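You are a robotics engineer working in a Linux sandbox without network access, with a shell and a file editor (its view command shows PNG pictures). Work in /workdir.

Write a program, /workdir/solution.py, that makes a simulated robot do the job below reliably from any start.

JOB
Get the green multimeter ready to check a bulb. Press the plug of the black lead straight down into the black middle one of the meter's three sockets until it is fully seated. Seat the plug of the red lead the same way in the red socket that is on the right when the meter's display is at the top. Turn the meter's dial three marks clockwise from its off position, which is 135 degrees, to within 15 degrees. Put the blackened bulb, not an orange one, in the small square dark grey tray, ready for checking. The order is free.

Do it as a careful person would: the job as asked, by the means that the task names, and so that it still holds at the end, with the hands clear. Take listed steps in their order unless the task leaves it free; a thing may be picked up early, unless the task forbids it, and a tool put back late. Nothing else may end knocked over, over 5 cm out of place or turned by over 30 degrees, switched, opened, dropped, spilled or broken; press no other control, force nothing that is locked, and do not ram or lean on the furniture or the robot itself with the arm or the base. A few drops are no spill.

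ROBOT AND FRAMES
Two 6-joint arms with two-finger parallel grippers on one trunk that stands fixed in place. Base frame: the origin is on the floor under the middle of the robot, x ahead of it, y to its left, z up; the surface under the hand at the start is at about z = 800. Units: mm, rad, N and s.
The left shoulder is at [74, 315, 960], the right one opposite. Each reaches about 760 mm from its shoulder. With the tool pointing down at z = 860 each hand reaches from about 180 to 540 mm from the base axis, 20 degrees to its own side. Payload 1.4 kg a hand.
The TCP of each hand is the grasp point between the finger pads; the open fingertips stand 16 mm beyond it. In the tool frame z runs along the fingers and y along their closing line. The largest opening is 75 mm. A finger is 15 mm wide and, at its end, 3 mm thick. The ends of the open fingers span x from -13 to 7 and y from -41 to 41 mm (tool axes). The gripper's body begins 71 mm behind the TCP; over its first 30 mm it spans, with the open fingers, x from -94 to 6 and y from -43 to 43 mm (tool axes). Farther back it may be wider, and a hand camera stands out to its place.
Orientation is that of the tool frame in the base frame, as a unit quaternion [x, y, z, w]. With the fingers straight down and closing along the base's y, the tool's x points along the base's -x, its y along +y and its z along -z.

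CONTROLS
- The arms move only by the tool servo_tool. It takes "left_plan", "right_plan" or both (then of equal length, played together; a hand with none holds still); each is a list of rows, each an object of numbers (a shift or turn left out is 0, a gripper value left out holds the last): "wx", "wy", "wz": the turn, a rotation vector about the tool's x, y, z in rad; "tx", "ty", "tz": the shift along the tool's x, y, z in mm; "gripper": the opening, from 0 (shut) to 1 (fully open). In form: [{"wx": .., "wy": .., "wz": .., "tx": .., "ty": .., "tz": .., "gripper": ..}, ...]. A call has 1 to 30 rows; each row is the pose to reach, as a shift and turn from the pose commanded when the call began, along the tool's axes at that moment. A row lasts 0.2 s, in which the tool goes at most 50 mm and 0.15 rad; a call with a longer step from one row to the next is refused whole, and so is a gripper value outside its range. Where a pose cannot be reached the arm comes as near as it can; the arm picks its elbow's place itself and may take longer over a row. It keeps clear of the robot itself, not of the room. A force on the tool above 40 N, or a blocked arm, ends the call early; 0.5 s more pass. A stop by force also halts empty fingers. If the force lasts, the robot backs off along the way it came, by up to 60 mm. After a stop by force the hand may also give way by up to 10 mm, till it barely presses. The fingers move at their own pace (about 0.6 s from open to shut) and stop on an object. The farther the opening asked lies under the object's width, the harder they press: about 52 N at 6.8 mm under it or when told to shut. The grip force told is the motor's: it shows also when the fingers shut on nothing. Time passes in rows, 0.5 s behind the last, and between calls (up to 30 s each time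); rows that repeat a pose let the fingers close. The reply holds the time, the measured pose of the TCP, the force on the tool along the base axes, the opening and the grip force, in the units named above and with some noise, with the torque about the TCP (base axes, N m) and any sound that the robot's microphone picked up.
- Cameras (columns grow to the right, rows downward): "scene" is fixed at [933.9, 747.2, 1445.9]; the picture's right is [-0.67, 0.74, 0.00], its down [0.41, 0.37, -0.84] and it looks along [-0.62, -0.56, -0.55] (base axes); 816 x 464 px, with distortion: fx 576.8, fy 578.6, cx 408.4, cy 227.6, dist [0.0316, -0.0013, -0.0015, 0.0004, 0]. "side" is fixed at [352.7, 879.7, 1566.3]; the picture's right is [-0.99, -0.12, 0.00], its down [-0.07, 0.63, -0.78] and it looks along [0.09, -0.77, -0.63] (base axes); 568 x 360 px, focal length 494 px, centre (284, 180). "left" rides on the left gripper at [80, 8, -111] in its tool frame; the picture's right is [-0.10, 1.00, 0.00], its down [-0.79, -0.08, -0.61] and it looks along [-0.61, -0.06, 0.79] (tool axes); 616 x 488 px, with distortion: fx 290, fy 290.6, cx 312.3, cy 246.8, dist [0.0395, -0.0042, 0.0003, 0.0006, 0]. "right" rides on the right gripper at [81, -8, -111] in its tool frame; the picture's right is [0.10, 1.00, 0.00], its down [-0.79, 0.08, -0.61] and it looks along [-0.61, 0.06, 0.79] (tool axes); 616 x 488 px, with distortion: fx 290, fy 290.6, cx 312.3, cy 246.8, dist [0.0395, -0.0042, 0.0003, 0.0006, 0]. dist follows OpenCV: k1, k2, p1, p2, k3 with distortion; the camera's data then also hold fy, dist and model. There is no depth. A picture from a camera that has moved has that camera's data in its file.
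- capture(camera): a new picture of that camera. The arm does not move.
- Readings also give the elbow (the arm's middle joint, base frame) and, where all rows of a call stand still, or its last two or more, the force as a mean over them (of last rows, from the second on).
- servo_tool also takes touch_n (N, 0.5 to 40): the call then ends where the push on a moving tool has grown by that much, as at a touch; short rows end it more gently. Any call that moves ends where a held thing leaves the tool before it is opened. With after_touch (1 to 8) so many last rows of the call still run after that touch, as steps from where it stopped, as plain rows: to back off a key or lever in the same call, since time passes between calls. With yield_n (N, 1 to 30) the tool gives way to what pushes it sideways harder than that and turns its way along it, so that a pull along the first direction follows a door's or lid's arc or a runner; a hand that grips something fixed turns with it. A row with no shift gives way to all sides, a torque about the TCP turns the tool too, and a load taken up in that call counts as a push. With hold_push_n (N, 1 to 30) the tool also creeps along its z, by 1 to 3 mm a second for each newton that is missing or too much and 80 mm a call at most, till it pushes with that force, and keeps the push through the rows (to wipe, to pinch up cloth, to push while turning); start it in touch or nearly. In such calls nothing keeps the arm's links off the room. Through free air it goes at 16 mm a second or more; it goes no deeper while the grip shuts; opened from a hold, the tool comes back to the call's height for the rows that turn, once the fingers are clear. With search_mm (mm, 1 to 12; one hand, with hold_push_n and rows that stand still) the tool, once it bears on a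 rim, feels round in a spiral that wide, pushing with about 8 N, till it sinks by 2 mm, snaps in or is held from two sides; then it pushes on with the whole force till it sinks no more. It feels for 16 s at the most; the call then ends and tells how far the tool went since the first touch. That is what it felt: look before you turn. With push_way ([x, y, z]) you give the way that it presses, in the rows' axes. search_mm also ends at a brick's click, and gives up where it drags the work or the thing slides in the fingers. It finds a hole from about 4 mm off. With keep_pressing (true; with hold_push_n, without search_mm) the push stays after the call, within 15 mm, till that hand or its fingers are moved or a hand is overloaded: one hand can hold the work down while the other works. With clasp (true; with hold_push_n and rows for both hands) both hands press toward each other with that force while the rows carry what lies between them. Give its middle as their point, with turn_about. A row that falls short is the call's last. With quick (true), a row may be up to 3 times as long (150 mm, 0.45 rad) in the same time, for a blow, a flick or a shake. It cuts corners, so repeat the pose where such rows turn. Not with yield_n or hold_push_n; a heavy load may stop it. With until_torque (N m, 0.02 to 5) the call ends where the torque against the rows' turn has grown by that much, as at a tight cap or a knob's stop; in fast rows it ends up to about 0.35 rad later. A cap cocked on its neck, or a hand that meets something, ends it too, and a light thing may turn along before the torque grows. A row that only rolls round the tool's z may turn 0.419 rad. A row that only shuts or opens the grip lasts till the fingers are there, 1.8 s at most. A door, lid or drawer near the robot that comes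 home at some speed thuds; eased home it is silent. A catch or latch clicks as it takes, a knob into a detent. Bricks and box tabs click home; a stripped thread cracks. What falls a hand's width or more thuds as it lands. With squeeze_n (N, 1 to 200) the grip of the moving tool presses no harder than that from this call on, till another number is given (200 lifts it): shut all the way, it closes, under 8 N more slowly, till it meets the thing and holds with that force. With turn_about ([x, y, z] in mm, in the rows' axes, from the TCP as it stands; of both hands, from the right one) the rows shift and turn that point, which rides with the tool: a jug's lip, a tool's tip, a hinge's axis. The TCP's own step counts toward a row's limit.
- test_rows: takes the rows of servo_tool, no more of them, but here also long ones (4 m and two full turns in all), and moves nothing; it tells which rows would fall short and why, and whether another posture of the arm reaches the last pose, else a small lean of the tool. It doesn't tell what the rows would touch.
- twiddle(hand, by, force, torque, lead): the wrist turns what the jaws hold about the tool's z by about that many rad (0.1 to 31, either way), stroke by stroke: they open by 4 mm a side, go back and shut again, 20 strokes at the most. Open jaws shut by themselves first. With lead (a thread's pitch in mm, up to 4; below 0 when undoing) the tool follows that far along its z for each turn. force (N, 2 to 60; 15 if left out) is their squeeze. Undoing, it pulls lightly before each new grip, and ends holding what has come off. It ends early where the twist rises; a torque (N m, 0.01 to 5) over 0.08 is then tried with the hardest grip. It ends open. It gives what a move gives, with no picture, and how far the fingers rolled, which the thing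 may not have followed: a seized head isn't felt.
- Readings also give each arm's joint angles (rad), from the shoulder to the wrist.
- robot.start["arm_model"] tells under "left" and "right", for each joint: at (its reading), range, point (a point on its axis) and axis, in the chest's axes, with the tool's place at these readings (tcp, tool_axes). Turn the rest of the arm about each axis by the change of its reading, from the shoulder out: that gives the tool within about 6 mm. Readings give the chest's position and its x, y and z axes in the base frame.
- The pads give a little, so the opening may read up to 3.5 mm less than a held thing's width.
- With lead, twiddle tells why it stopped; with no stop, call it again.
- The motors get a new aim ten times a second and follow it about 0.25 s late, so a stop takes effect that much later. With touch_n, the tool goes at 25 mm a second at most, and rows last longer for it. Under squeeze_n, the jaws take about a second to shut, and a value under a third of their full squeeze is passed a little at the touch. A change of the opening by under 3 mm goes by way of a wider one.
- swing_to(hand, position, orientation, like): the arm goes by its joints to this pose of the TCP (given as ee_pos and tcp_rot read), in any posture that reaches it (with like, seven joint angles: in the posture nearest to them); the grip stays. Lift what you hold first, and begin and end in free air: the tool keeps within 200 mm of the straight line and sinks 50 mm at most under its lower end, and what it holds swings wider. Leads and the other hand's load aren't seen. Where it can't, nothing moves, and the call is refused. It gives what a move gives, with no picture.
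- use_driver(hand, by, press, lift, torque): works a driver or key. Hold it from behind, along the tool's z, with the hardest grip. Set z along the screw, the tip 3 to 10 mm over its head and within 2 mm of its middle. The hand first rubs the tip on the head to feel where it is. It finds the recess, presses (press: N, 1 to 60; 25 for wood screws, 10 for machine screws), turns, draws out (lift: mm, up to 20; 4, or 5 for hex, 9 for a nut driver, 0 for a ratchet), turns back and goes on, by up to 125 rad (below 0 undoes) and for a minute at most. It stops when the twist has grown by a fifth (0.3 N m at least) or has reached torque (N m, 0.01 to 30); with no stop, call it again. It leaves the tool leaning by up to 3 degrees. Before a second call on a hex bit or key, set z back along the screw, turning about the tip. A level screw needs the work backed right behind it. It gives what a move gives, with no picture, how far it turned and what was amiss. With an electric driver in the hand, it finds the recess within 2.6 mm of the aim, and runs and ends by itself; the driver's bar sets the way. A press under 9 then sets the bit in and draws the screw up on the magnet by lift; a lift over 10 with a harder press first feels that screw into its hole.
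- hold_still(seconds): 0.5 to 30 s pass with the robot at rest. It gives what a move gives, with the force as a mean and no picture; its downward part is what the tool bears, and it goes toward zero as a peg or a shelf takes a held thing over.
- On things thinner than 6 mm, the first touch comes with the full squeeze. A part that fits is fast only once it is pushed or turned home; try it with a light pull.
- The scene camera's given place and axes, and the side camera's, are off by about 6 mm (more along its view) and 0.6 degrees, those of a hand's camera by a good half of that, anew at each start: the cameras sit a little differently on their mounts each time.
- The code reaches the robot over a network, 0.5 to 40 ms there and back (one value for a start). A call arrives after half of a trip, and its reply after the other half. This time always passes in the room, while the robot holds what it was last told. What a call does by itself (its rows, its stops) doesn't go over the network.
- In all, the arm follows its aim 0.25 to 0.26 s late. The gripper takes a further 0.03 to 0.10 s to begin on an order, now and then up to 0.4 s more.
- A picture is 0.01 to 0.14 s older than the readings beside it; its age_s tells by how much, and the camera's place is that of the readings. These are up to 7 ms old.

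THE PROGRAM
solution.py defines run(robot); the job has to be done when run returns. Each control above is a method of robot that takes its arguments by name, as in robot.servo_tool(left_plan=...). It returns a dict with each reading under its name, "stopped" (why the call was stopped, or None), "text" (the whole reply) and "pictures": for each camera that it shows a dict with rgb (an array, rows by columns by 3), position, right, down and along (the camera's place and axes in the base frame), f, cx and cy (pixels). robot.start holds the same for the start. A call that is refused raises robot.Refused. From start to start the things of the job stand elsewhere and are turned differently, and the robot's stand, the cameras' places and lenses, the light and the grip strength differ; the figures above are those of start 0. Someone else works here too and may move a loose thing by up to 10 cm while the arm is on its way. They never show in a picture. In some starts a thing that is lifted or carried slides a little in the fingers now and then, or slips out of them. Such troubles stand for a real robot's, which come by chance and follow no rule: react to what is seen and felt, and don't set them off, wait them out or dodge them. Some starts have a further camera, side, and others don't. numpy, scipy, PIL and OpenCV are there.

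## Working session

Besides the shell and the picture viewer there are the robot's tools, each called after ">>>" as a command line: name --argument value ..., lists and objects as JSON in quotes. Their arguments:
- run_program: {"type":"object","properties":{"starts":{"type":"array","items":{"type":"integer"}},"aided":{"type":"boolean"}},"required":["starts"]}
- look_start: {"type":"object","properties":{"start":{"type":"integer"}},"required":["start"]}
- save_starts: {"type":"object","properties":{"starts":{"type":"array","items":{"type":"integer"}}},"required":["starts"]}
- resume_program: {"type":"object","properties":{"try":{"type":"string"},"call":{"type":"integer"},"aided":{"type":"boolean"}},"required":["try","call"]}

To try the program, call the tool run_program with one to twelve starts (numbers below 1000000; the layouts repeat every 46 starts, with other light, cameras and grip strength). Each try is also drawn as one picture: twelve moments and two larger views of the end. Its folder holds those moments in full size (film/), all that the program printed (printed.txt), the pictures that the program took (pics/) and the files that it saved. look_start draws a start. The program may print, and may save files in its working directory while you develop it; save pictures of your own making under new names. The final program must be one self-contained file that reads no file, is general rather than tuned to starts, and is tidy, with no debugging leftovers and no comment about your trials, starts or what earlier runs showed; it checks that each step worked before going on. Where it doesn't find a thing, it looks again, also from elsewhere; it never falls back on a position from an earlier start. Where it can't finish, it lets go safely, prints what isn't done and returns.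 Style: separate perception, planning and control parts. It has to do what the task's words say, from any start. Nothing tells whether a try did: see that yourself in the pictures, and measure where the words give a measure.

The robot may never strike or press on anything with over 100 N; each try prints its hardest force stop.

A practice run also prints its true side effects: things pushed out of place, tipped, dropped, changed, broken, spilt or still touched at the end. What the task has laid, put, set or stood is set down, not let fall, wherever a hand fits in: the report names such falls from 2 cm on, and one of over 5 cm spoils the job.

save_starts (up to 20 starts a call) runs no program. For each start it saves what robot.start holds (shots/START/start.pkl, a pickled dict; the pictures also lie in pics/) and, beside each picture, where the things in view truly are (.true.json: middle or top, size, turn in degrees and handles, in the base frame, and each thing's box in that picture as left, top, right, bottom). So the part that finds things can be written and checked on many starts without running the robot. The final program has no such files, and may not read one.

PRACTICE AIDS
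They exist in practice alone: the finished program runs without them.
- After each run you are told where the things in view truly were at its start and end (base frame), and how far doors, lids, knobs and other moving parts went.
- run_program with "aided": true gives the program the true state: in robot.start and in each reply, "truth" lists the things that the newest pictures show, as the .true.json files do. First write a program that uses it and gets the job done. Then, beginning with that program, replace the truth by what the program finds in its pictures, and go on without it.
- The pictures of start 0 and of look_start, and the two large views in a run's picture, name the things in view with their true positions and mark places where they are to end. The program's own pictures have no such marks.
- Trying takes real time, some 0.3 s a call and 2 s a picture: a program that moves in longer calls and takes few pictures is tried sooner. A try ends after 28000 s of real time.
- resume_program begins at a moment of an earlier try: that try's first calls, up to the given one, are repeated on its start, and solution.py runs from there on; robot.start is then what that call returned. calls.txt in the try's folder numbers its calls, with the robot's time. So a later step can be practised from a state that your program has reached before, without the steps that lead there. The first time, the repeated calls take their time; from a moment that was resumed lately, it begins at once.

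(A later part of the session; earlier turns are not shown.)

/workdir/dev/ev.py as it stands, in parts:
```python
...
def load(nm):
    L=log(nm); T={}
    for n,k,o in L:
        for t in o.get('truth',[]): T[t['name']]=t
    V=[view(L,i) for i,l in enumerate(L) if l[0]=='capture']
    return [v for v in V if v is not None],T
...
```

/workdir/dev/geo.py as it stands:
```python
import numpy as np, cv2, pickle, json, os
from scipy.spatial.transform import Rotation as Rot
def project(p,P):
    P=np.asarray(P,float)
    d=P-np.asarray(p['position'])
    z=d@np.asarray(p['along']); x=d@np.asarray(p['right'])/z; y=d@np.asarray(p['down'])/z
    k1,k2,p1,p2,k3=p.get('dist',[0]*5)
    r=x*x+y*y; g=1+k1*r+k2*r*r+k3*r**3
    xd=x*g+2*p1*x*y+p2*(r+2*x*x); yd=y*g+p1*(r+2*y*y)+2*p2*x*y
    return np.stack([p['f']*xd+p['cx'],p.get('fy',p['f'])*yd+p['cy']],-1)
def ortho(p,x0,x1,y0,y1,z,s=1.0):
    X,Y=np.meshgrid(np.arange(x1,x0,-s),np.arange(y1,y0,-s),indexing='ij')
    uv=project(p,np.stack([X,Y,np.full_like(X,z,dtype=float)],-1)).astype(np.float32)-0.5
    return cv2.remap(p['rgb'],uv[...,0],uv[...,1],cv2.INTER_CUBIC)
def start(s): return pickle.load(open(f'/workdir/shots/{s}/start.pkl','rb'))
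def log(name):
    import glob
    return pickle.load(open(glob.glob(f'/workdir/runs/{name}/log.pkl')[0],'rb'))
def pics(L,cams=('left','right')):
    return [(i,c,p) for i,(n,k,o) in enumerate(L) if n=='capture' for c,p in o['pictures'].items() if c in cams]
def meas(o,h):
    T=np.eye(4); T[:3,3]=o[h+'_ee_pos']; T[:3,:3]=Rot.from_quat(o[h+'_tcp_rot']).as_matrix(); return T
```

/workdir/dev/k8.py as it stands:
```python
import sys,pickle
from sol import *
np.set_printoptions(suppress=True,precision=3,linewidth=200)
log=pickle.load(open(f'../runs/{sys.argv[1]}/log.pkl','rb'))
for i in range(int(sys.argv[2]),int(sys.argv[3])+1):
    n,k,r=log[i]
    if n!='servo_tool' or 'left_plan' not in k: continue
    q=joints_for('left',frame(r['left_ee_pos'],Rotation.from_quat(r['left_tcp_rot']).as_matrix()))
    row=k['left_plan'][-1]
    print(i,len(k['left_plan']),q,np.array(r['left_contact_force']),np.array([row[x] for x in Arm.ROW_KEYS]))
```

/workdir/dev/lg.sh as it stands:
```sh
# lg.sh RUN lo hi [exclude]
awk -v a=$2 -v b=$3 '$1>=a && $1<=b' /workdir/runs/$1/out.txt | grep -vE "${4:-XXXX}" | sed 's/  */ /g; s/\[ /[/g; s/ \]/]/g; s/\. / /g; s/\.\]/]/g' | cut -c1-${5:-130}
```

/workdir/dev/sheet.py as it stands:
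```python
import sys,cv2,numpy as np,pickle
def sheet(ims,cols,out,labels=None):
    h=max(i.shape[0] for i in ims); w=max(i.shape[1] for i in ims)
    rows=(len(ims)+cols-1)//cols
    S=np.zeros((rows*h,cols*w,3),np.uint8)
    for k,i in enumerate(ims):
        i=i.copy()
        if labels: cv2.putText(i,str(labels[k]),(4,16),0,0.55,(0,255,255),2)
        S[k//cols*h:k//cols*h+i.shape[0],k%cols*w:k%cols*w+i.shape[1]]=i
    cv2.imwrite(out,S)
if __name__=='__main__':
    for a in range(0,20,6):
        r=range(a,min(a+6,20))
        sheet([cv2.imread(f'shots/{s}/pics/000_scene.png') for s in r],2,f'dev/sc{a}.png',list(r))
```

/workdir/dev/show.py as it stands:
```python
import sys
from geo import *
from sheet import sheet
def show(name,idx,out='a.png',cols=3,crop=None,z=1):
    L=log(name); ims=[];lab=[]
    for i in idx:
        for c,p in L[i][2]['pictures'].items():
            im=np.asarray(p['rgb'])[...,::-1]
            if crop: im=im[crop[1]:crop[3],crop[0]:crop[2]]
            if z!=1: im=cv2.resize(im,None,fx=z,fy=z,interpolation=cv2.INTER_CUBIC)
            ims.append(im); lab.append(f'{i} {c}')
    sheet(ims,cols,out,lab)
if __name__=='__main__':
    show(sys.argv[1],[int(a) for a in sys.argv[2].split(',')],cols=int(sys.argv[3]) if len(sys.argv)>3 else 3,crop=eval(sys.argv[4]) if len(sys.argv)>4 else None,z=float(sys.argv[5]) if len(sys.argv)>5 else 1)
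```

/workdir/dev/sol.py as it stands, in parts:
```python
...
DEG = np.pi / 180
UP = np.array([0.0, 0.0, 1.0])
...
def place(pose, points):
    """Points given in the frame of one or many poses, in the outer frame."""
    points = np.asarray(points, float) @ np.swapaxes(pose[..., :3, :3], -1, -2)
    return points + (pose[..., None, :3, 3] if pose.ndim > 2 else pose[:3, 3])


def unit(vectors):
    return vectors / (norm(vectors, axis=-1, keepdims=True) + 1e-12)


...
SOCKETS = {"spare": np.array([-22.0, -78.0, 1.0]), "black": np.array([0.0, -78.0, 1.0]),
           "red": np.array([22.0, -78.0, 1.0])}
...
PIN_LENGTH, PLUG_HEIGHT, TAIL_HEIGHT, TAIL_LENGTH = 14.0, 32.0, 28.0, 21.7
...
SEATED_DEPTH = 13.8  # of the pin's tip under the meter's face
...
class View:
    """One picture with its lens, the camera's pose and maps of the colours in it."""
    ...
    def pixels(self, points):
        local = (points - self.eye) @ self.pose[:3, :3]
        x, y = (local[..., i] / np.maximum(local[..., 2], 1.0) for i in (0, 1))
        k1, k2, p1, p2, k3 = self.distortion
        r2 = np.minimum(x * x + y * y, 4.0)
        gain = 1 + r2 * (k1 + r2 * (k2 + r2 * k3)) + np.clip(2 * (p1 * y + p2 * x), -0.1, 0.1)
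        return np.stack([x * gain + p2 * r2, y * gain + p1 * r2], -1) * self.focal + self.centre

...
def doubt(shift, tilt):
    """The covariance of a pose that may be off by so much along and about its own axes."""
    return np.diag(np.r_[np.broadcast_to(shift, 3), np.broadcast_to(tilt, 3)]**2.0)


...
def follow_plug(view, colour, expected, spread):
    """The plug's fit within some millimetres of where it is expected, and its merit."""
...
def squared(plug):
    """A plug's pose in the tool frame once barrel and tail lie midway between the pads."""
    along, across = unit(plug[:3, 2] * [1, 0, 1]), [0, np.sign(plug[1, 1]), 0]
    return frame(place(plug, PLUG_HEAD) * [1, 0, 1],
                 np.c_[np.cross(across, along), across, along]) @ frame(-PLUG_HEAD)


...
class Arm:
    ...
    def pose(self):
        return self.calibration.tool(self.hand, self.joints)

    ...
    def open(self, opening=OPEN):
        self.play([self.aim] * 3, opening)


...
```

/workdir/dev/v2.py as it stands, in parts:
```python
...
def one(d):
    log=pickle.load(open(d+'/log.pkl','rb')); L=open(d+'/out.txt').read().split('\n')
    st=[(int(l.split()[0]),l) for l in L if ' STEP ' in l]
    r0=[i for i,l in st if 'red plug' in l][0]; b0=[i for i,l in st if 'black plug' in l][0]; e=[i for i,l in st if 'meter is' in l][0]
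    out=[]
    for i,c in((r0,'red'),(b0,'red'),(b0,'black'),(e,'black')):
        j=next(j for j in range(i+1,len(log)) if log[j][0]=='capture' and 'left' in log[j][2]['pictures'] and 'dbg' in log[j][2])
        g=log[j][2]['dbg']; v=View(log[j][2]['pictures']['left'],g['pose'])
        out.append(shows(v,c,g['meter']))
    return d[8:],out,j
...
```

```bash
cd /workdir/dev; python k8.py 028_start1117 108 150 | cut -c1-75;  sh lg.sh 028_start1117 90 150 "meter fit|settled|probe" 100
```

```text
109 12 [-0.424  1.035  0.744  1.011  0.644  1.1  ] [ 0.1 -0.6 -1.5] [ 3.986
110 12 [-0.425  1.031  0.735  1.018  0.648  1.099] [ 4.  -0.6  1. ] [-1.978
111 12 [-0.425  1.041  0.732  1.022  0.647  1.101] [ 6.3 -3.   1.3] [-0.  0
113 9 [-0.425  1.04   0.729  1.018  0.647  1.1  ] [-0.3  0.4 -1. ] [-0.021 
114 9 [-0.424  1.039  0.724  1.025  0.647  1.101] [ 5.2 -2.7 -0.1] [-0.034 
115 9 [-0.425  1.035  0.727  1.029  0.648  1.1  ] [ 5.3 -1.5  0.6] [ 0.005 
116 9 [-0.425  1.031  0.721  1.03   0.646  1.099] [ 1.1 -0.6  0.9] [ 0.254 
117 9 [-0.425  1.036  0.713  1.038  0.65   1.102] [ 1.5 -0.4  0.5] [ 0.304 
118 6 [-0.425  1.054  0.714  1.034  0.653  1.102] [-12.7   5.4   1.6] [17.4
119 17 [-0.425  1.052  0.716  1.042  0.653  1.098] [ 9.2 -3.9  6.8] [10.611
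121 5 [-0.423  1.056  0.692  1.062  0.656  1.101] [-6.6  2.6 -1.9] [-26.318
122 6 [-0.423  1.057  0.651  1.097  0.656  1.101] [-8.8  2.4 -2. ] [-6.448 
123 13 [-0.425  1.037  0.703  1.045  0.651  1.104] [-4.1  1.6 -1.6] [ 1.763
124 12 [-0.423  1.017  0.742  1.017  0.647  1.097] [ 3.3 -2.7  0.7] [ 2.805
125 12 [-0.425  1.032  0.735  1.021  0.646  1.099] [-5.8  1.9 -1.2] [ 1.945
127 9 [-0.426  1.032  0.713  1.025  0.632  1.102] [ 0.5  0.1 -0.8] [ 0.602 
128 9 [-0.426  1.032  0.735  1.026  0.634  1.101] [-2.5  1.4 -0.7] [ 1.711 
129 9 [-0.425  1.029  0.738  1.007  0.631  1.102] [-4.5  1.7 -1.9] [-1.412 
130 9 [-0.425  1.029  0.732  1.01   0.634  1.104] [ 0.3 -0.9  0.1] [-0.699 
131 9 [-0.426  1.029  0.733  1.012  0.634  1.1  ] [-0.2  0.8  0.1] [ 0.207 
132 6 [-0.426  1.049  0.72   1.02   0.637  1.1  ] [-5.   1.8  3.6] [14.727 
133 17 [-0.427  1.044  0.734  1.011  0.637  1.099] [-11.6   3.9   1.9] [17.
135 5 [-0.426  1.046  0.725  1.017  0.644  1.098] [-2.4  1.8 -1.2] [-26.615
136 5 [-0.427  1.047  0.683  1.049  0.643  1.099] [-1.4  0.6  0.9] [-5.799 
137 12 [-0.426  1.038  0.715  1.037  0.648  1.099] [-4.4  1.8 -0.6] [ 0.795
139 9 [-0.426  1.038  0.727  1.036  0.629  1.099] [-2.5  0.  -1.9] [ 3.277 
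140 9 [-0.426  1.036  0.725  1.03   0.625  1.098] [-3.9  1.1 -0.1] [-0.74  
141 9 [-0.426  1.03   0.747  1.013  0.625  1.098] [-2.   0.9 -0.8] [-0.053 
142 9 [-0.426  1.032  0.734  1.004  0.627  1.099] [ 1.3 -0.4 -0.7] [-1.458 
143 9 [-0.426  1.033  0.731  1.018  0.627  1.098] [-4.1  2.  -0.9] [ 0.717 
144 6 [-0.425  1.045  0.728  1.016  0.63   1.098] [-7.9  2.5  2. ] [14.221 
145 17 [-0.426  1.041  0.739  1.006  0.634  1.094] [-2.3  0.7  4.6] [17.217
147 5 [-0.425  1.042  0.734  1.011  0.641  1.095] [-11.8   5.2  -0.9] [-27.
148 4 [-0.426  1.039  0.729  1.023  0.639  1.094] [-5.8  3.  -1.7] [-5.551 
149 12 [-0.425  1.037  0.722  1.032  0.646  1.1  ] [-3.9  0.7 -0.5] [ 0.214
90 spot_plug red 2 0.95 [529 253 800 -8 12 170] 0.94 [528 254 803 -8 12 170]
90 spot_plug black 2 0.85 [613 354 799 2 -2 -99] 0.81 [614 354 799 2 -2 -99]
90 plug grasp lean 41 skew 0 trail -180 tail -189
92 follow red 0.95 44 0.96 [1.4 -0.9 1 -0.5 0.8 -0.6]
94 follow red 0.9 39 0.93 [0.1 0.8 -0.8 -0.1 0.1 0]
97 follow red 0.72 25 0.58 [2.8 1 1.3 0 0.5 -0]
100 grip left 8.9 59.3
102 follow red 0.65 16 0.67 [0.1 -0 -0.4 0 0.1 1.3]
103 TRUE red lead plug [517.0, 245.0, 941.0] -102.0 9
104 TRUE red lead plug [525.0, 34.0, 952.0] -180.0 2
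106 follow red 0.71 19 0.76 [0.5 -0 -0.4 -0 0.2 0]
108 follow red 0.73 20 0.8 [0.5 -0.1 -0.3 -0.1 0.3 -1.2]
112 follow red 0.68 18 0.72 [0.4 -0.2 -0.4 -0.2 1 -4.6]
112 aim [0 0 -1]
118 landed [-1.4 -1 1.2]
120 pressed [-0 3.5 1.6]
126 follow red 0.69 17 0.71 [0.2 -0.2 -0.4 -0.1 0.8 -0.5]
126 aim [1.5 -2.1 1.6]
132 landed [0.2 -0.9 -0.5]
134 pressed [0.1 -2.6 1.5]
138 follow red 0.71 19 0.76 [0.1 -0.2 -0.4 -0.1 0.8 -5.7]
138 aim [2.3 -1.1 1.6]
144 landed [1.2 -0.4 -0.9]
146 pressed [0.8 -2.7 1.5]
150 follow red 0.72 19 0.76 [0.2 -0.1 -0.4 -0.1 0.8 -6]
150 aim [2.5 -0.4 1.5]
```

```bash
cd /workdir/dev; cat > k9.py <<'EOF'
import glob,re,numpy as np,pickle
R=[];N=[]
for f in sorted(glob.glob('../runs/0[12]*_start*/out.txt')):
    run=int(f.split('/')[2][:3])
    if run<18: continue
    cur=None; right=False
    for l in open(f):
        if 'righting' in l: right=True
        m=re.search(r'plug grasp lean (\d+) skew (\S+) trail (\S+)',l)
        if m: cur=dict(lean=int(m[1]),skew=int(m[2]),trail=int(m[3]),fol=[],tips=[],right=right,gr=False); right=False
        if not cur: continue
        m=re.search(r'follow (\w+) (\S+) \S+ \S+ \[([^\]]*)\]',l)
        if m and not cur['gr']: cur['fol'].append(np.array(m[3].split(),float)); cur['c']=m[1]=='red'
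        if ' grip left' in l and not cur['gr']: cur['gr']=int(l.split()[0])
        if 'unexpected' in l or 'expected True False' in l: cur['right']=True
        m=re.search(r'pressed \[([^\]]*)\]',l)
        if m: cur['tips'].append(np.array(m[1].split(),float))
        if re.search(r'pushed \d+ True',l):
            if not cur['right'] and len(cur['fol'])==3:
                sg=1 if cur['trail']%360 else -1
                R.append([cur['c'],cur['lean'],abs(cur['skew']),sg,sg*cur['tips'][-1][0],*[sg*v[0] for v in cur['fol']],cur['tips'][0][2] if len(cur['tips'])>1 else np.nan,cur['tips'][-1][1]*sg]); N.append((f.split('/')[2],cur['gr'],int(l.split()[0])))
            cur=None
R=np.array(R,float); pickle.dump((R,N),open('k9.pkl','wb')); np.set_printoptions(suppress=True,precision=2)
print('colour side lean n | hole toward camera mean sd | shifts 2,3 | corr')
for c in(1,0):
  for sg in(-1,1):
    for lo,hi in((0,27),(27,39),(39,60)):
        m=(R[:,0]==c)&(R[:,3]==sg)&(R[:,1]>lo)&(R[:,1]<=hi)&(R[:,2]<=30)
        if m.sum()>1: print(c,sg,lo,m.sum(),'|',R[m,4].mean().round(1),R[m,4].std().round(1),'|',R[m,6:8].mean(0),R[m,6:8].std(0),'| y',R[m,9].mean().round(1),R[m,9].std().round(1))
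m=R[:,2]<=30; A=np.c_[R[m,5:8],np.ones(m.sum())]; print(np.linalg.lstsq(A,R[m,4],rcond=None)[0]); print(R[~m])
EOF
python k9.py; sed -n '/^def fit_edges/,$p' src/b_view.py
```

```text
colour side lean n | hole toward camera mean sd | shifts 2,3 | corr
1 -1 0 13 | -0.2 1.1 | [ 0.26 -0.88] [0.83 1.68] | y -0.2 0.1
1 -1 27 19 | -0.3 1.2 | [-0.11 -0.67] [0.51 0.4 ] | y -0.2 0.1
1 -1 39 6 | 0.4 1.0 | [-0.23 -1.  ] [0.23 1.12] | y -0.5 0.1
1 1 0 2 | 1.4 0.2 | [ 0.8  -0.05] [0.1  0.05] | y -0.1 0.1
1 1 27 4 | 2.2 1.0 | [-0.38  1.  ] [0.95 0.65] | y -0.3 0.2
1 1 39 4 | 3.8 2.1 | [0.25 0.27] [0.27 1.57] | y 0.1 0.7
0 -1 0 8 | 0.3 1.2 | [-0.48 -0.15] [0.9  0.37] | y -0.3 0.2
0 -1 27 11 | 0.2 0.6 | [-0.95 -0.2 ] [1.61 2.12] | y -0.2 0.3
0 -1 39 4 | -1.8 1.0 | [-0.85 -2.08] [0.38 0.78] | y -0.2 0.2
0 1 0 6 | 2.7 0.7 | [ 0.4 -0.4] [0.5  0.33] | y -0.0 0.1
0 1 27 14 | 2.6 1.4 | [-0.04  0.01] [0.78 1.09] | y -0.2 0.3
0 1 39 7 | 0.5 3.0 | [-0.67 -0.96] [2.32 1.89] | y -0.2 0.2
[0.29 0.49 0.58 1.06]
[[ 0.  49.  50.   1.   1.6  2.5  0.2  1.2  nan -0.8]]
def fit_edges(view, pose, outline_from, spread, reaches, expected=None):
    """Move a shape until its outline lies on the edges in the view.

    outline_from gives the outline for an eye in the shape's frame; spread is the covariance
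    of the expected pose."""
    expected, stiffness = pose if expected is None else expected, inv(spread)
    nudge = np.array([0.01] * 3 + [1e-4] * 3)
    nudges = screw(np.vstack([np.zeros(6), np.diag(nudge)]))
    for reach in reaches:
        outline = outline_from(place(inv(pose), view.eye))
        edges, normals, found, visible = find_edges(view, pose, outline, reach)
        for _ in range(4):
            misses = ((view.pixels(place(pose @ nudges, outline.points)) - edges) * normals).sum(-1)
            slopes = (misses[1:] - misses[0]) / nudge[:, None]
            weights = found / (max(0.5, reach / 4)**2 + misses[0]**2)
            spread = inv((slopes * weights) @ slopes.T + stiffness)
            pull = (slopes * weights) @ misses[0] + stiffness @ unscrew(inv(expected) @ pose)
            pose = pose @ screw(-spread @ pull)
    matched = int((found & visible & (np.abs(misses[0]) < 0.9)).sum())
    return Fit(pose, spread, matched, matched / max(visible.sum(), 1))


# --- The fingers -----------------------------------------------------------------------

# A finger's outline as its own camera sees it, with y counted outward from the pad.
FINGER_INNER = np.array([[6.8, 0, 14.4], [-5.1, 0, 15.5], [-17.8, 0, 1.4], [-40.4, 0, -33.2]])
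FINGER_OUTER = np.array([[6, 1.8, 16.6], [6, 7.3, -12.8], [6, 12.4, -25.1], [6, 18.8, -40.2]])


def finger_outline(opening):
    pieces = []
    for side, (line, way) in product((-1, 1), ((FINGER_INNER, -1), (FINGER_OUTER, 1))):
        line = (line + [0, opening / 2, 0]) * [1, side, 1]
        for start, end in zip(line, line[1:]):
            pieces.append((between(start, end, 10), unit(end - start), [0, side * way, 0], "black"))
    return outline_of(pieces)


def fit_mount(hand, picture):
    """The pose in which a hand's camera really sits, from where its open fingers show."""
    view, outline = View(picture, camera_mount(hand)), finger_outline(OPEN)
    inside, outside = (outline.points + way * outline.outward for way in (-1.2, 1.2))

    def contrast(shifts, _):
        dark, light = (sample(view.shade["light"], view.pixels(points + shifts[:, None]))
                       for points in (inside, outside))
        return np.clip(light - dark, -1, 4).mean(1)

    shift, _ = maximise(contrast, np.mgrid[-9:10:1.5, -9:10:1.5, -9:10:1.5].reshape(3, -1).T)
    fit = fit_edges(view, frame(shift), lambda eye: outline, doubt(4, 0.003), (3, 2, 2), np.eye(4))
    return inv(fit.pose) @ camera_mount(hand), fit.share
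```

```bash
cd /workdir/dev; sh lg.sh 028_start1034 78 118 "meter fit|settled|probe|spot" 80 | tr '\n' ';'; echo; echo; sh lg.sh 028_start1126 84 150 "meter fit|settled|probe|spot" 80| tr '\n' ';'; python - <<'EOF'
from show import *
ims=[];lab=[]
for name,idx in(('028_start1034',range(84,104)),('028_start1126',range(90,140))):
    L=log(name)
    for i in idx:
        if L[i][0]=='capture' and 'left' in L[i][2]['pictures'] and L[i][2]['left_gripper_width']<40 and L[i][2]['left_ee_pos'][2]<890:
            ims.append(cv2.resize(L[i][2]['pictures']['left']['rgb'][140:270,240:370,::-1],None,fx=2,fy=2,interpolation=cv2.INTER_CUBIC)); lab.append(f'{name[-4:]} {i}')
sheet(ims[:18],6,'a.png',lab)
EOF
```

```text
78 plug grasp lean 25 skew 50 trail 0 tail -166;81 follow red 0.87 62 0.89 [-2 -0.2 1.3 1.6 -1.5 0.2];83 follow red 0.88 64 0.91 [0.3 1.1 -1.5 0.5 -0 -0.4];85 follow red 0.76 56 0.88 [1.7 -1.3 -0.1 1 -1 0.1];86 TRUE red lead plug [544.0, 142.0, 818.0] -41.0 17;86 grip left 8.9 54.3;88 follow red 0.49 19 0.7 [1.3 0.3 5.4 0.6 -2.6 -13.5];89 TRUE red lead plug [475.0, 158.0, 947.0] -41.0 17;90 TRUE red lead plug [543.0, 99.0, 952.0] 81.0 11;91 TRUE red lead plug [569.0, 86.0, 889.0] 81.0 11;92 follow red 0.25 0 0.0 [0 -0 -0 -0 -0 -0.4];93 TRUE red lead plug [572.0, 87.0, 860.0] 82.0 11;95 TRUE red lead plug [572.0, 84.0, 869.0] 81.0 12;96 follow red 0.31 3 0.12 [-0.2 -0 -0.7 -0 0.5 -5.2];97 TRUE red lead plug [573.0, 85.0, 861.0] 82.0 12;99 follow red 0.38 8 0.27 [-1.1 0 -1.4 0 1.6 -3.1];99 aim [0 0 -1];105 TRUE red lead plug [574.0, 85.0, 855.0] 82.0 12;105 landed [1.9 -0.6 2];106 TRUE red lead plug [576.0, 95.0, 842.0] 83.0 12;107 pressed [6.9 12.3 -11.2];109 TRUE red lead plug [576.0, 96.0, 858.0] 83.0 12;110 TRUE red lead plug [572.0, 90.0, 855.0] 83.0 12;112 follow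 red 0.33 5 0.17 [-0.9 -0.1 -2 -0.1 0.8 -2.3];112 aim [0 0 -1];113 TRUE red lead plug [573.0, 82.0, 860.0] 82.0 12;118 TRUE red lead plug [574.0, 80.0, 854.0] 82.0 12;118 landed [3 -1.7 1.6];

84 plug grasp lean 25 skew 50 trail 0 tail -167;87 follow red 0.85 61 0.87 [-0.4 -0.9 1.1 0.1 -0.2 0.3];91 follow red 0.82 59 0.84 [0.3 0 0.3 1.4 -0.9 -0.3];95 follow red 0.83 61 0.86 [-1.8 1.8 0.6 0.6 0.1 0.5];96 TRUE red lead plug [542.0, 142.0, 818.0] -66.0 7;96 grip left 8.4 54.0;98 follow red 0.32 10 0.27 [0.5 -0.1 -0.2 -0.1 -0.4 -3.6];99 TRUE red lead plug [538.0, 143.0, 833.0] -66.0 6;100 follow red 0.31 5 0.22 [-0 -0 -0.1 0 0 -3.4];100 SETBACK the fingers got no good hold on the red plug;101 TRUE black lead plug [715.0, 227.0, 815.0] -36.0 10;101 TRUE red lead plug [464.0, 193.0, 821.0] -78.0 14;105 TRUE red lead plug [541.0, 173.0, 814.0] -77.0 16;106 TRUE red lead plug [552.0, 171.0, 813.0] -76.0 17;107 TRUE red lead plug [538.0, 160.0, 814.0] -96.0 13;108 TRUE red lead plug [524.0, 164.0, 814.0] -83.0 19;114 plug grasp lean 25 skew 50 trail 0 tail -171;117 follow red 0.93 67 0.97 [-0.9 -1.2 1.6 -0.1 0.4 0.5];119 follow red 0.9 63 0.94 [-0.6 -0.1 0.3 0.6 -0.1 -0.7];121 follow red 0.88 64 0.89 [-2.5 3.2 -1.6 0.3 0.1 -1.3];124 TRUE red lead plug [529.0, 160.0, 814.0] -84.0 13;125 TRUE red lead plug [529.0, 154.0, 817.0] -43.0 18;125 grip left 8.8 54.4;126 TRUE black lead plug [717.0, 224.0, 814.0] -37.0 22;127 follow red 0.63 25 0.96 [4.2 -0.2 2.2 0 -6.2 -6.5];128 TRUE red lead plug [529.0, 154.0, 949.0] -42.0 19;129 TRUE red lead plug [543.0, 93.0, 954.0] 88.0 4;131 TRUE red lead plug [565.0, 82.0, 893.0] 88.0 5;132 follow red 0.24 0 0.0 [-0 -0 0 0 0 0];133 TRUE red lead plug [565.0, 84.0, 867.0] 89.0 4;134 follow red 0.34 6 0.21 [-1.7 0 -4 0 0.9 -0];136 TRUE red lead plug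 [563.0, 85.0, 859.0] 89.0 4;138 follow red 0.26 1 0.05 [-0.2 -0 -0.4 -0 0.2 -0];138 aim [0 0 -1];144 TRUE red lead plug [568.0, 84.0, 854.0] 90.0 5;144 landed [3 -0.5 -0.6];146 pressed [3.5 -1.6 -1.6];148 TRUE red lead plug [571.0, 84.0, 862.0] 90.0 6;149 TRUE red lead plug [566.0, 86.0, 858.0] 90.0 5;Traceback (most recent call last):
  File "<stdin>", line 6, in <module>
KeyError: 'left_gripper_width'
```

View /workdir/dev/a.png

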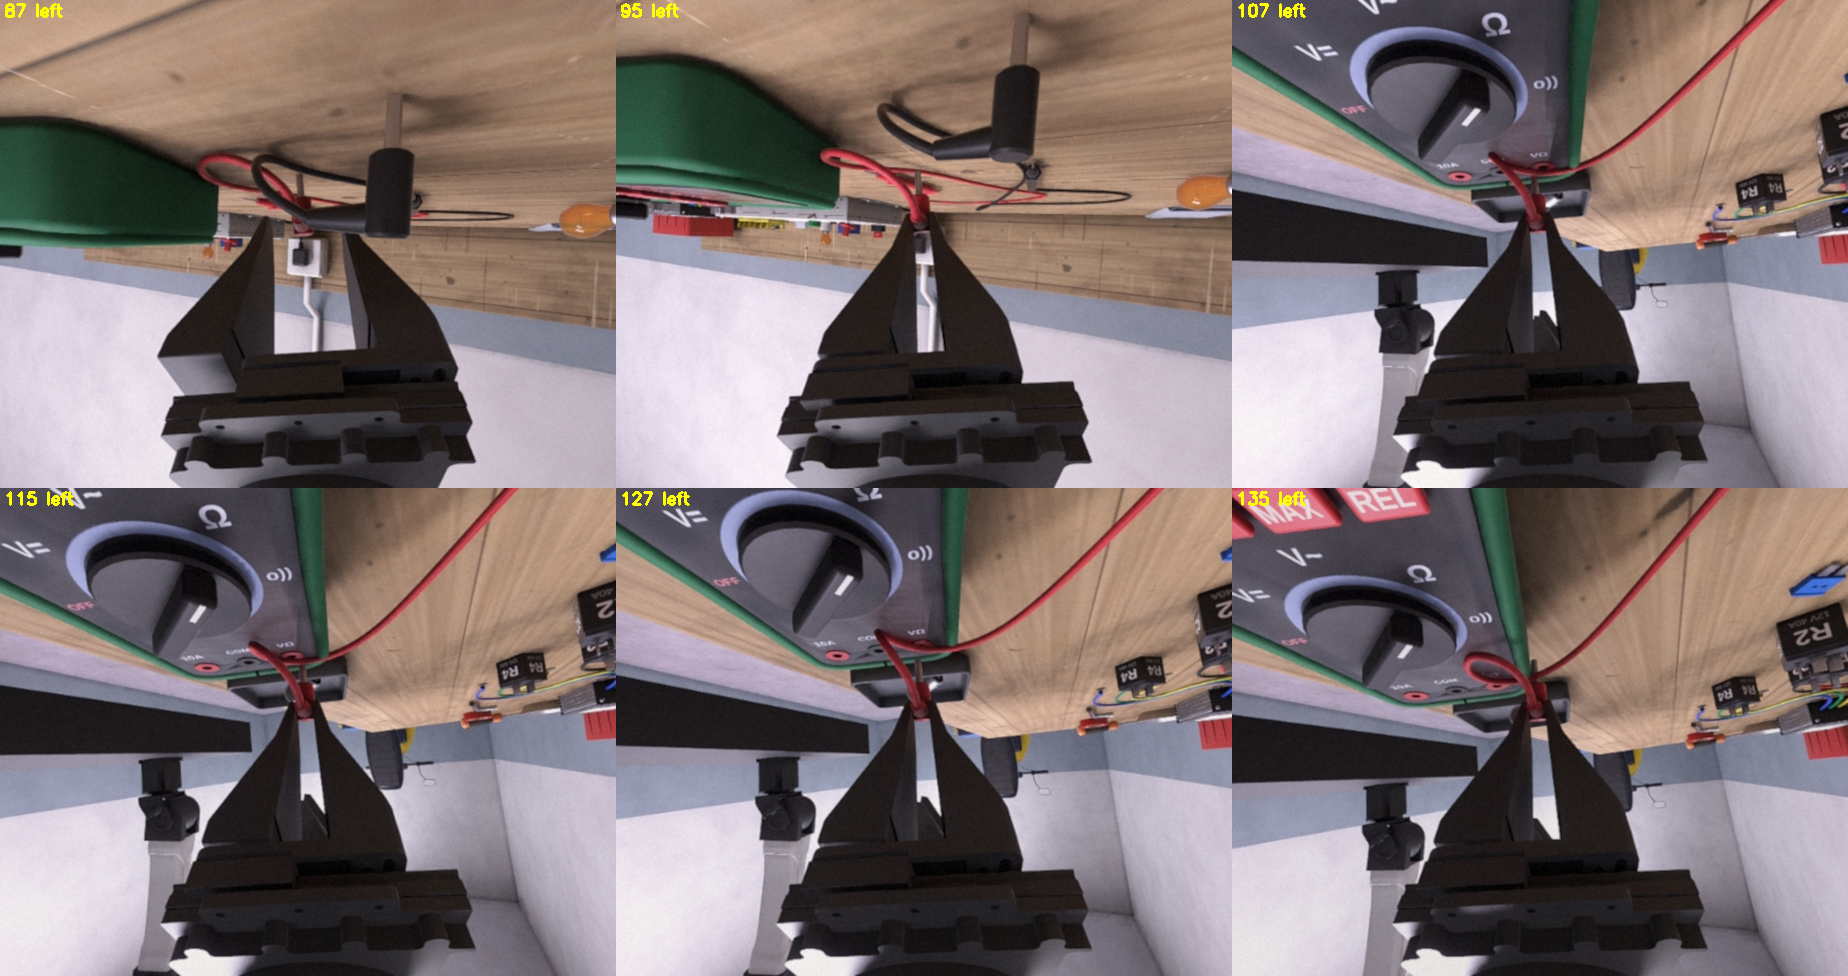

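```bash
cd /workdir/dev; cat > crops.py <<'EOF'
# crops.py RUN:i,j RUN:k ... : the fingertips
from show import *
ims=[];lab=[]
for a in sys.argv[1:]:
    name,idx=a.split(':'); L=log(name.replace('_','_start'))
    for i in map(int,idx.split(',')):
        ims.append(cv2.resize(L[i][2]['pictures']['left']['rgb'][145:265,245:365,::-1],None,fx=2,fy=2,interpolation=cv2.INTER_CUBIC)); lab.append(f'{name[-4:]} {i}')
sheet(ims,6,'a.png',lab)
EOF
python crops.py 028_1034:85,88,92,107 028_1126:95,98,121,127,132,146 027_1034:89,93
```

```text
(no output)
```

View /workdir/dev/a.png

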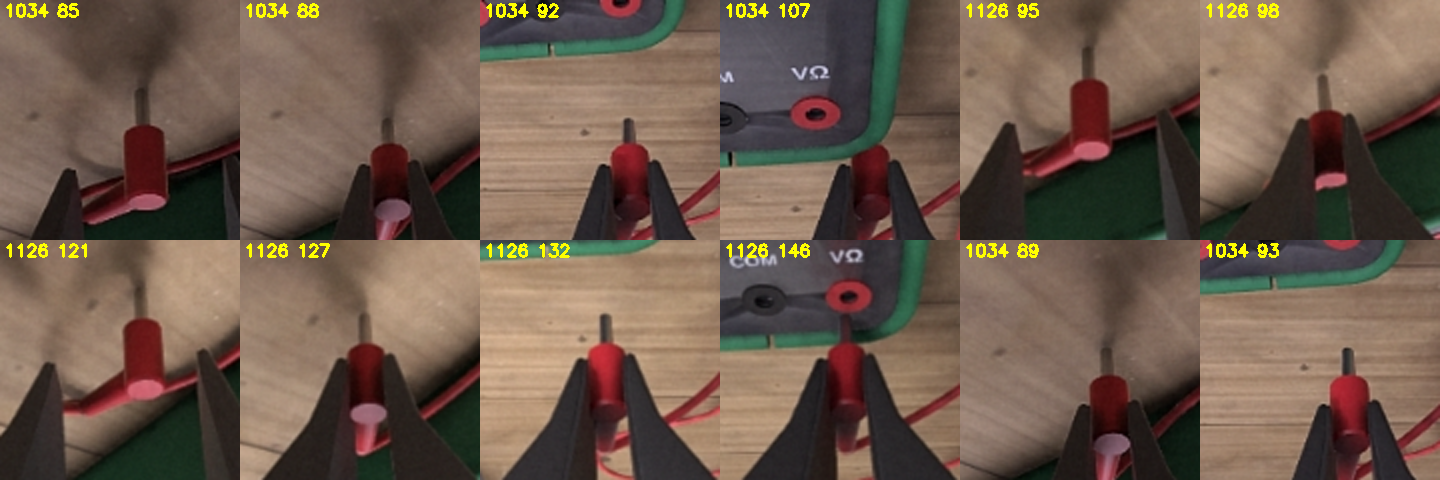

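```bash
cd /workdir/dev; cat > ih5.py <<'EOF'
from sol import *
import glob,pickle,re
D=[]
for d in sorted(glob.glob('../runs/0[12]*_start*')):
    if int(d[8:11])<18: continue
    try: log=pickle.load(open(d+'/log.pkl','rb'))
    except Exception: continue
    cur=None; right=False
    for l in open(d+'/out.txt'):
        if not l[:1].isdigit(): continue
        i=int(l.split()[0])
        if 'righting' in l: right=True; cur=None
        m=re.search(r'plug grasp lean (\d+) skew (\S+) trail (\S+)',l)
        if m: cur=dict(run=d[8:].replace('start',''),lean=int(m[1]),skew=int(m[2]),trail=int(m[3]),right=right,gr=0,views=[],true=None,taps=0); right=False; D.append(cur)
        if not cur: continue
        if ' grip left' in l and not cur['gr']: cur['gr']=i; cur['width']=float(l.split()[3])
        if 'pressed' in l: cur['taps']+=1
        if ' follow ' in l and cur['gr'] and not cur['taps']:
            g=log[i][2]['dbg']; p=dict(log[i][2]['pictures']['left']); cur['colour']=g['colour']
            if not cur['views'] or cur['views'][-1]['i']!=i: cur['views'].append(dict(i=i,pic=p,**g))
        if re.search(r'pushed \d+ True',l):
            g=log[i][2]['dbg']
            if g['seen'] is not None: cur['true']=place(g['seen'],SOCKETS[cur['colour']]*[1,1,0]-SEATED_DEPTH*UP); cur['up']=g['seen'][:3,2]
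            cur=None
        elif 'SETBACK' in l or 'DROP' in l: cur=None
D=[c for c in D if c['views']]
pickle.dump(D,open('ih5.pkl','wb')); print(len(D),sum(c['true'] is not None for c in D),sum(len(c['views']) for c in D))
EOF
python ih5.py; grep -n "def rod_outline" -A22 src/*.py | cut -d- -f3- | cut -d: -f1- | head -40; grep -n "PIN_LENGTH.*=\|SEATED_DEPTH =\|PLUG_HEAD =\|TAIL_.*=" src/c_things.py | head -5; grep -n "def gleam_bonus" -A10 src/c_things.py; grep -n "def find_edges" -A26 src/b_view.py
```

```text
181 112 605
src/c_things.py:247:def rod_outline(eye, start, end, radii, count):
    """Points, directions along and directions outward of a tapering rod's silhouette."""
    axis = unit(end - start)
    across = unit(np.cross(axis, eye - start))
    lines = [(between(start + s * radii[0] * across, end + s * radii[1] * across, count),
              np.tile(axis, (count, 1)), np.tile(s * across, (count, 1))) for s in (-1, 1)]
    spokes = ring(2 * count)[:, :2] @ [across, np.cross(axis, across)]
    for middle, radius, way in ((start, radii[0], -axis), (end, radii[1], axis)):
        rim = spokes[(spokes @ (eye - middle)) * (way @ (eye - middle)) < 0]
        lines.append((middle + (radius - CHAMFER) * rim, np.cross(axis, rim), rim + way))
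    return [np.vstack(column) for column in zip(*lines)]


def plug_outline(colour, with_pin, eye):
    """The silhouette of a plug and the near edge of its lit top, about its head."""
    pin = -PLUG_HEAD, PIN_LENGTH * UP - PLUG_HEAD, (PIN_RADIUS,) * 2
    barrel = pin[1], PLUG_HEIGHT * UP - PLUG_HEAD, (BARREL_RADIUS,) * 2
    root = TAIL_HEIGHT * UP - PLUG_HEAD
    tail = root, root + [TAIL_LENGTH, 0, 0], TAIL_RADII
    toward = unit(eye * [1, 1, 0])
    near = ring(24)[(ring(24) @ toward > 0.5) & (unit(eye)[2] > 0.25)]
    top = barrel[1] + (BARREL_RADIUS - CHAMFER) * near, np.cross(UP, near), near - UP
    parts = [(rod_outline(eye, *barrel, 12), tail, colour), (top, tail, "light"),
229:PLUG_HEAD = np.array([0.0, 0.0, 25.0])
240:def gleam_bonus(view, heads):
241-    """For each pose of a plug's head: the pin of a lying plug should gleam."""
242-    pin = view.pixels(place(heads, between((0, 0, 1), (0, 0, PIN_LENGTH - 2), 5) - PLUG_HEAD))
243-    gleam = sample(view.blurred("gleam", 1), pin).mean(1)
244-    return 0.25 * (gleam - 0.35) * ramp(np.abs(heads[:, 2, 2]), 0.85, 0.6)
245-
246-
247-def rod_outline(eye, start, end, radii, count):
248-    """Points, directions along and directions outward of a tapering rod's silhouette."""
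249-    axis = unit(end - start)
250-    across = unit(np.cross(axis, eye - start))
140:def find_edges(view, pose, outline, reach):
141-    """Look across an outline for the picture's edges, up to reach pixels away.
142-
143-    Gives the edges' pixels and normals, where one was found and where one could be seen."""
144-    start = view.pixels(place(pose, outline.points))
145-    along, outward = (view.pixels(place(pose, outline.points + 0.2 * way)) - start
146-                      for way in (outline.along, outline.outward))
147-    normal = unit(along[:, ::-1] * [1, -1])
148-    normal *= np.sign((normal * outward).sum(1, keepdims=True))
149-    steps = np.arange(-reach - 1.5, reach + 1.6, 0.5)
150-    probes = start[:, None] + steps[:, None] * normal[:, None]
151-    profile = np.zeros(probes.shape[:2])
152-    for name in set(outline.shade):
153-        profile[outline.shade == name] = sample(view.shade[name], probes[outline.shade == name])
154-    clear = sample(view.clear, probes) > 0.99
155-    clear = clear[:, :-4] & clear[:, 4:]
156-    fall, steps = (profile[:, :-4] - profile[:, 4:]) * clear, steps[2:-2]
157-    peaks = (fall[:, 1:-1] >= fall[:, :-2]) & (fall[:, 1:-1] >= fall[:, 2:])
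158-    at = (fall[:, 1:-1] * peaks * np.exp(-0.5 * (steps[1:-1] / reach)**2)).argmax(1)
159-    rows = np.arange(len(at))
160-    before, peak, after = (fall[rows, at + i] for i in range(3))
161-    offset = steps[at + 1] + 0.25 * (before - after) / np.minimum(before - 2 * peak + after, -1e-6)
162-    found = (peak > 1) & peaks[rows, at]
163-    return start + (offset * found)[:, None] * normal, normal, found, clear[:, len(steps) // 2]
164-
165-
166-def doubt(shift, tilt):
```

```bash
cd /workdir/dev; cat > ih6.py <<'EOF'
from sol import *
import pickle
from multiprocessing import Pool
D=pickle.load(open('ih5.pkl','rb'))
def view(g):
    v=View(g['pic'],g['pose']); v.clear=np.unpackbits(g['clear'])[:v.clear.size].reshape(v.clear.shape).astype(np.float32); return v
def err(c,g,pose):
    if c['true'] is None: return np.nan,np.nan,np.nan
    cam=g['mount'][:3,3]; up=c['up']; tow=unit(np.cross(np.cross(up,(cam-c['true'])*[1,0,1]),up)); t=pose[:3,3]
    hit=cam+(t-cam)*((c['true']-cam)@up)/((t-cam)@up)
    return (hit-c['true'])@tow,(t-c['true'])@tow,np.arcsin(pose[:3,2]@tow)/DEG
def one(k):
    c=D[k]; out=[]; e0=inv(c['views'][0]['tool'])@c['views'][0]['expected']
    for g in c['views'][:4]:
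        v=view(g); row=[g['i'],*err(c,g,e0)]
        for sp in(doubt((1.2,0.15,1.8),(0.008,0.05,0.15)),doubt((5,0.15,5),(0.008,0.12,0.15))):
            f,m=follow_plug(v,c['colour'],g['tool']@e0,sp); p=squared(inv(g['tool'])@f.pose)
            ends=[[0,0,PIN_LENGTH],[0,0,PLUG_HEIGHT]]; px=norm(v.pixels(place(g['tool']@e0,ends))-v.pixels(place(f.pose,ends)),axis=1).max()
            row+=[m,px,*err(c,g,p)]
        out.append(row)
    return np.array(out)
if __name__=='__main__':
    R=Pool().map(one,range(len(D))); pickle.dump(R,open('ih6.pkl','wb'))
EOF
time python ih6.py; cat > ih7.py <<'EOF'
import pickle,numpy as np
np.set_printoptions(suppress=True,precision=1,linewidth=200)
D=pickle.load(open('ih5.pkl','rb')); R=pickle.load(open('ih6.pkl','rb'))
print('group n | prior face,x,pitch | tight merit px face x pitch | wide ...   (mean / sd), hover view')
for col in('red','black'):
  for side in(0,180):
    for hi in(0,1):
        A=np.array([r[-1] for c,r in zip(D,R) if c['colour']==col and c['trail']%360==side and (c['lean']>39)==hi and c['true'] is not None and abs(c['skew'])<40 and not c['right']])
        if len(A): print(col,side,hi,len(A),' | '.join(' '.join(f'{A[:,j].mean():.{2 if j in(4,9) else 1}f}/{A[:,j].std():.{2 if j in(4,9) else 1}f}' for j in js) for js in(range(1,4),range(4,9),range(9,14))))
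for c,r in zip(D,R):
    if c['true'] is not None and (abs(c['skew'])>=40 or c['right'] or abs(r[-1,1])>5 or (r[:,9]-r[:,4]).max()>0.12):
        x=r[-1]; print(c['run'],c['colour'][0],c['lean'],c['skew'],c['trail'],'R'*c['right'],'taps',c['taps'],int(x[0]),x[1:4],round(x[4],2),x[5:9],round(x[9],2),x[10:])
EOF
python ih7.py | sed 's/  */ /g; s/\[ /[/g'
```

```text
group n | prior face,x,pitch | tight merit px face x pitch | wide ... (mean / sd), hover view
red 0 0 33 -0.2/1.3 0.2/1.3 0.0/0.4 | 0.70/0.07 0.9/0.7 0.1/1.1 0.9/1.2 -0.7/1.2 | 0.73/0.10 4.6/8.0 3.0/5.8 3.9/3.2 -2.8/2.9
red 0 1 6 0.5/0.4 0.7/1.0 -0.3/0.4 | 0.79/0.04 0.5/0.2 0.1/0.3 0.6/0.8 0.1/0.7 | 0.79/0.05 0.6/0.2 0.0/0.4 1.1/0.8 0.4/1.3
red 180 0 6 0.7/0.2 2.1/1.0 -0.1/0.1 | 0.67/0.08 0.4/0.1 0.8/0.4 2.2/1.2 -0.1/0.7 | 0.64/0.10 12.2/14.9 6.9/7.8 3.3/1.3 2.8/4.6
red 180 1 3 2.6/1.4 5.0/0.5 -0.5/0.4 | 0.63/0.04 1.3/0.1 1.8/0.1 4.9/0.9 0.1/0.6 | 0.66/0.03 1.4/0.1 1.6/0.6 4.3/2.2 0.3/0.3
black 0 0 19 -0.2/0.6 0.2/1.3 -0.0/0.4 | 0.62/0.14 1.0/0.6 -0.6/1.4 -0.1/1.7 0.9/3.0 | 0.67/0.12 2.1/1.4 -1.3/2.3 -1.7/4.3 2.9/5.3
black 0 1 5 2.0/5.0 -1.8/0.7 -0.3/0.6 | 0.73/0.06 1.7/2.5 0.2/2.9 -1.8/1.0 0.1/0.8 | 0.75/0.06 2.1/2.5 -0.2/3.2 -0.8/1.7 1.7/2.0
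black 180 0 20 1.2/0.7 2.8/1.5 -0.6/1.3 | 0.50/0.16 1.4/1.8 1.1/1.1 2.6/1.3 -0.1/2.0 | 0.52/0.15 12.2/17.7 8.2/12.8 7.6/11.2 -2.0/4.1
black 180 1 4 1.8/0.7 2.2/2.5 -0.2/0.1 | 0.63/0.09 0.8/0.4 0.8/1.3 2.4/2.1 1.4/1.2 | 0.64/0.11 1.0/0.2 0.6/2.4 2.9/1.7 2.9/3.2
018_24 b 29 0 180 taps 1 136 [1.7 3.1 -0.8] 0.48 [1.3 0.6 2.5 -0.5] 0.6 [1.8 1.2 1.5 -4.3]
018_27 r 29 -10 0 taps 1 89 [-3. -1.5 -0.1] 0.71 [0.5 -2.7 -0.9 0.5] 0.8 [0.7 -1.9 2. -0.8]
018_68 b 33 0 180 R taps 10 198 [2.4 4.2 0.4] 0.78 [1.4 1.5 4.3 -0.1] 0.79 [1.8 2.4 5.3 -2.5]
019_490 r 29 0 0 taps 2 99 [-2.2 -2. -0.1] 0.69 [1. -1.3 -1.2 -0.1] 0.82 [2. 0.9 6.5 -4.1]
019_533 b 29 0 0 taps 1 128 [-0.8 -1.2 0.5] 0.51 [1.4 -2.6 -3.2 5.8] 0.54 [3.4 -4.1 -7.6 9.4]
019_654 b 45 0 0 R taps 2 382 [-0.3 0.4 0.4] 0.82 [0.7 0.4 0.5 0.6] 0.83 [0.5 -0.3 1.6 3. ]
019_922 b 25 0 180 taps 2 110 [1.6 4.4 -5.9] 0.71 [0.5 1.1 3.5 -4.7] 0.74 [0.6 1.1 2.5 -5.5]
019_969 b 25 0 180 taps 2 124 [1. 2.5 -0.5] 0.52 [0.1 1.2 2.7 -0.8] 0.35 [43. 30.6 27.5 -3.3]
021_616 r 13 -10 0 taps 1 91 [0.2 -0. 0.3] 0.61 [1.9 1.6 1.3 -4.6] 0.63 [2.4 2.2 1. -7.4]
021_654 b 45 0 0 R taps 3 510 [0.6 0.7 -0.6] 0.82 [0.3 0.5 1.3 0.1] 0.82 [0.5 -0.1 1.9 2.3]
022_654 b 41 0 0 R taps 1 215 [-2.4 -0.6 -0.2] 0.77 [1.3 -0.9 -0. -0.3] 0.75 [1.1 -0.9 2.3 0.8]
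023_49 b 29 0 180 taps 2 387 [0.9 3.4 -0.6] 0.18 [7.6 3.8 2.9 5.6] 0.32 [42.6 30.9 34.3 10.5]
023_53 r 33 0 0 R taps 1 68 [0.2 -1.7 0.2] 0.78 [0.7 0.3 -0.7 -0.2] 0.81 [1.4 0.9 1.4 -1.5]
024_47 b 25 0 0 taps 1 180 [0. 1.4 -0.5] 0.51 [1.2 -1.3 0. 0.5] 0.69 [2.2 -3.6 -6.9 6. ]
024_51 r 13 0 -180 R taps 1 97 [0.7 -1.4 0.5] 0.67 [0.9 0.2 -0.8 0.9] 0.62 [10.6 -7.2 -0.4 25. ]
024_51 b 21 0 0 R taps 1 214 [0.2 -1.6 0.3] 0.51 [1. -1.3 -2.5 3.5] 0.5 [1. -1.4 -1.9 4.2]
024_57 r 45 0 -180 R taps 2 152 [10.8 5.5 -3.8] 0.59 [6.5 6.8 5.9 -5.6] 0.62 [2.9 15.1 12.7 -11.8]
025_48 b 25 0 -180 taps 3 215 [1. 2. -0.2] 0.5 [1.1 1. 2.2 -1.9] 0.62 [1.2 1.3 2.1 -2.8]
025_49 r 29 0 0 R taps 2 140 [2.7 2.3 -0.6] 0.81 [3. 1.1 3.5 -0.5] 0.74 [3. -0.3 4.2 4.1]
025_54 r 33 40 -180 R taps 1 101 [-0.8 1.4 0.6] 0.64 [2.7 -0.2 -1.5 1.2] 0.58 [1.6 1.3 4. -1.6]
026_49 r 25 0 0 R taps 1 77 [0.2 -1.2 0. ] 0.77 [0.6 -0.1 -0.5 0.2] 0.81 [1.5 0.6 1.7 -1.3]
026_49 b 25 0 180 taps 4 163 [0.9 3. -0.4] 0.18 [4.9 3.9 3.4 1. ] 0.33 [40.2 31.7 25.9 -9.1]
026_57 b 33 0 -180 R taps 5 756 [0. -1. 0.8] 0.71 [1.3 -0. -0.4 -0.9] 0.72 [1.1 -0.4 -0.5 0.6]
027_1015 r 25 0 0 taps 1 74 [-1.2 -1. -0.1] 0.7 [0.8 -0.3 0.5 -1.3] 0.78 [2.1 0.9 4.6 -4.3]
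027_1022 b 41 0 0 R taps 3 218 [-1.2 1.2 -1.5] 0.8 [0.5 -0.9 0.9 -0.9] 0.8 [0.7 -1.4 0.5 0.2]
027_1034 r 25 50 0 taps 6 100 [7.3 10.8 1.6] 0.64 [6. 1.8 9.2 3.6] 0.66 [6.2 0.6 6.3 6.1]
027_1042 r 29 0 0 taps 1 101 [0.3 -0.7 -0.1] 0.65 [0.4 0.3 0.1 -0. ] 0.69 [1.7 0.2 4.3 1.8]
028_1023 b 33 0 0 taps 1 319 [0. 0.2 0.2] 0.54 [0.1 0.1 0.2 -0. ] 0.68 [0.2 -0.4 -0.4 0.9]
028_1034 b 49 -50 180 taps 1 383 [0.7 -2.3 -0.6] 0.57 [1.9 3.7 -2.4 0.6] 0.67 [2.4 8.2 8.2 -1.7]
028_1114 b 45 0 0 R taps 2 261 [0.3 0.2 -0.5] 0.8 [0.5 1.3 1. -2.3] 0.8 [0.2 0.5 1. 0.1]
028_1117 b 49 30 0 taps 3 293 [10.4 -2.5 -1.1] 0.61 [6.8 -0.1 -3.4 -0.1] 0.64 [7.2 -1.3 -3.9 2.6]
real	0m23.325s
user	0m42.259s
sys	0m1.387s
```

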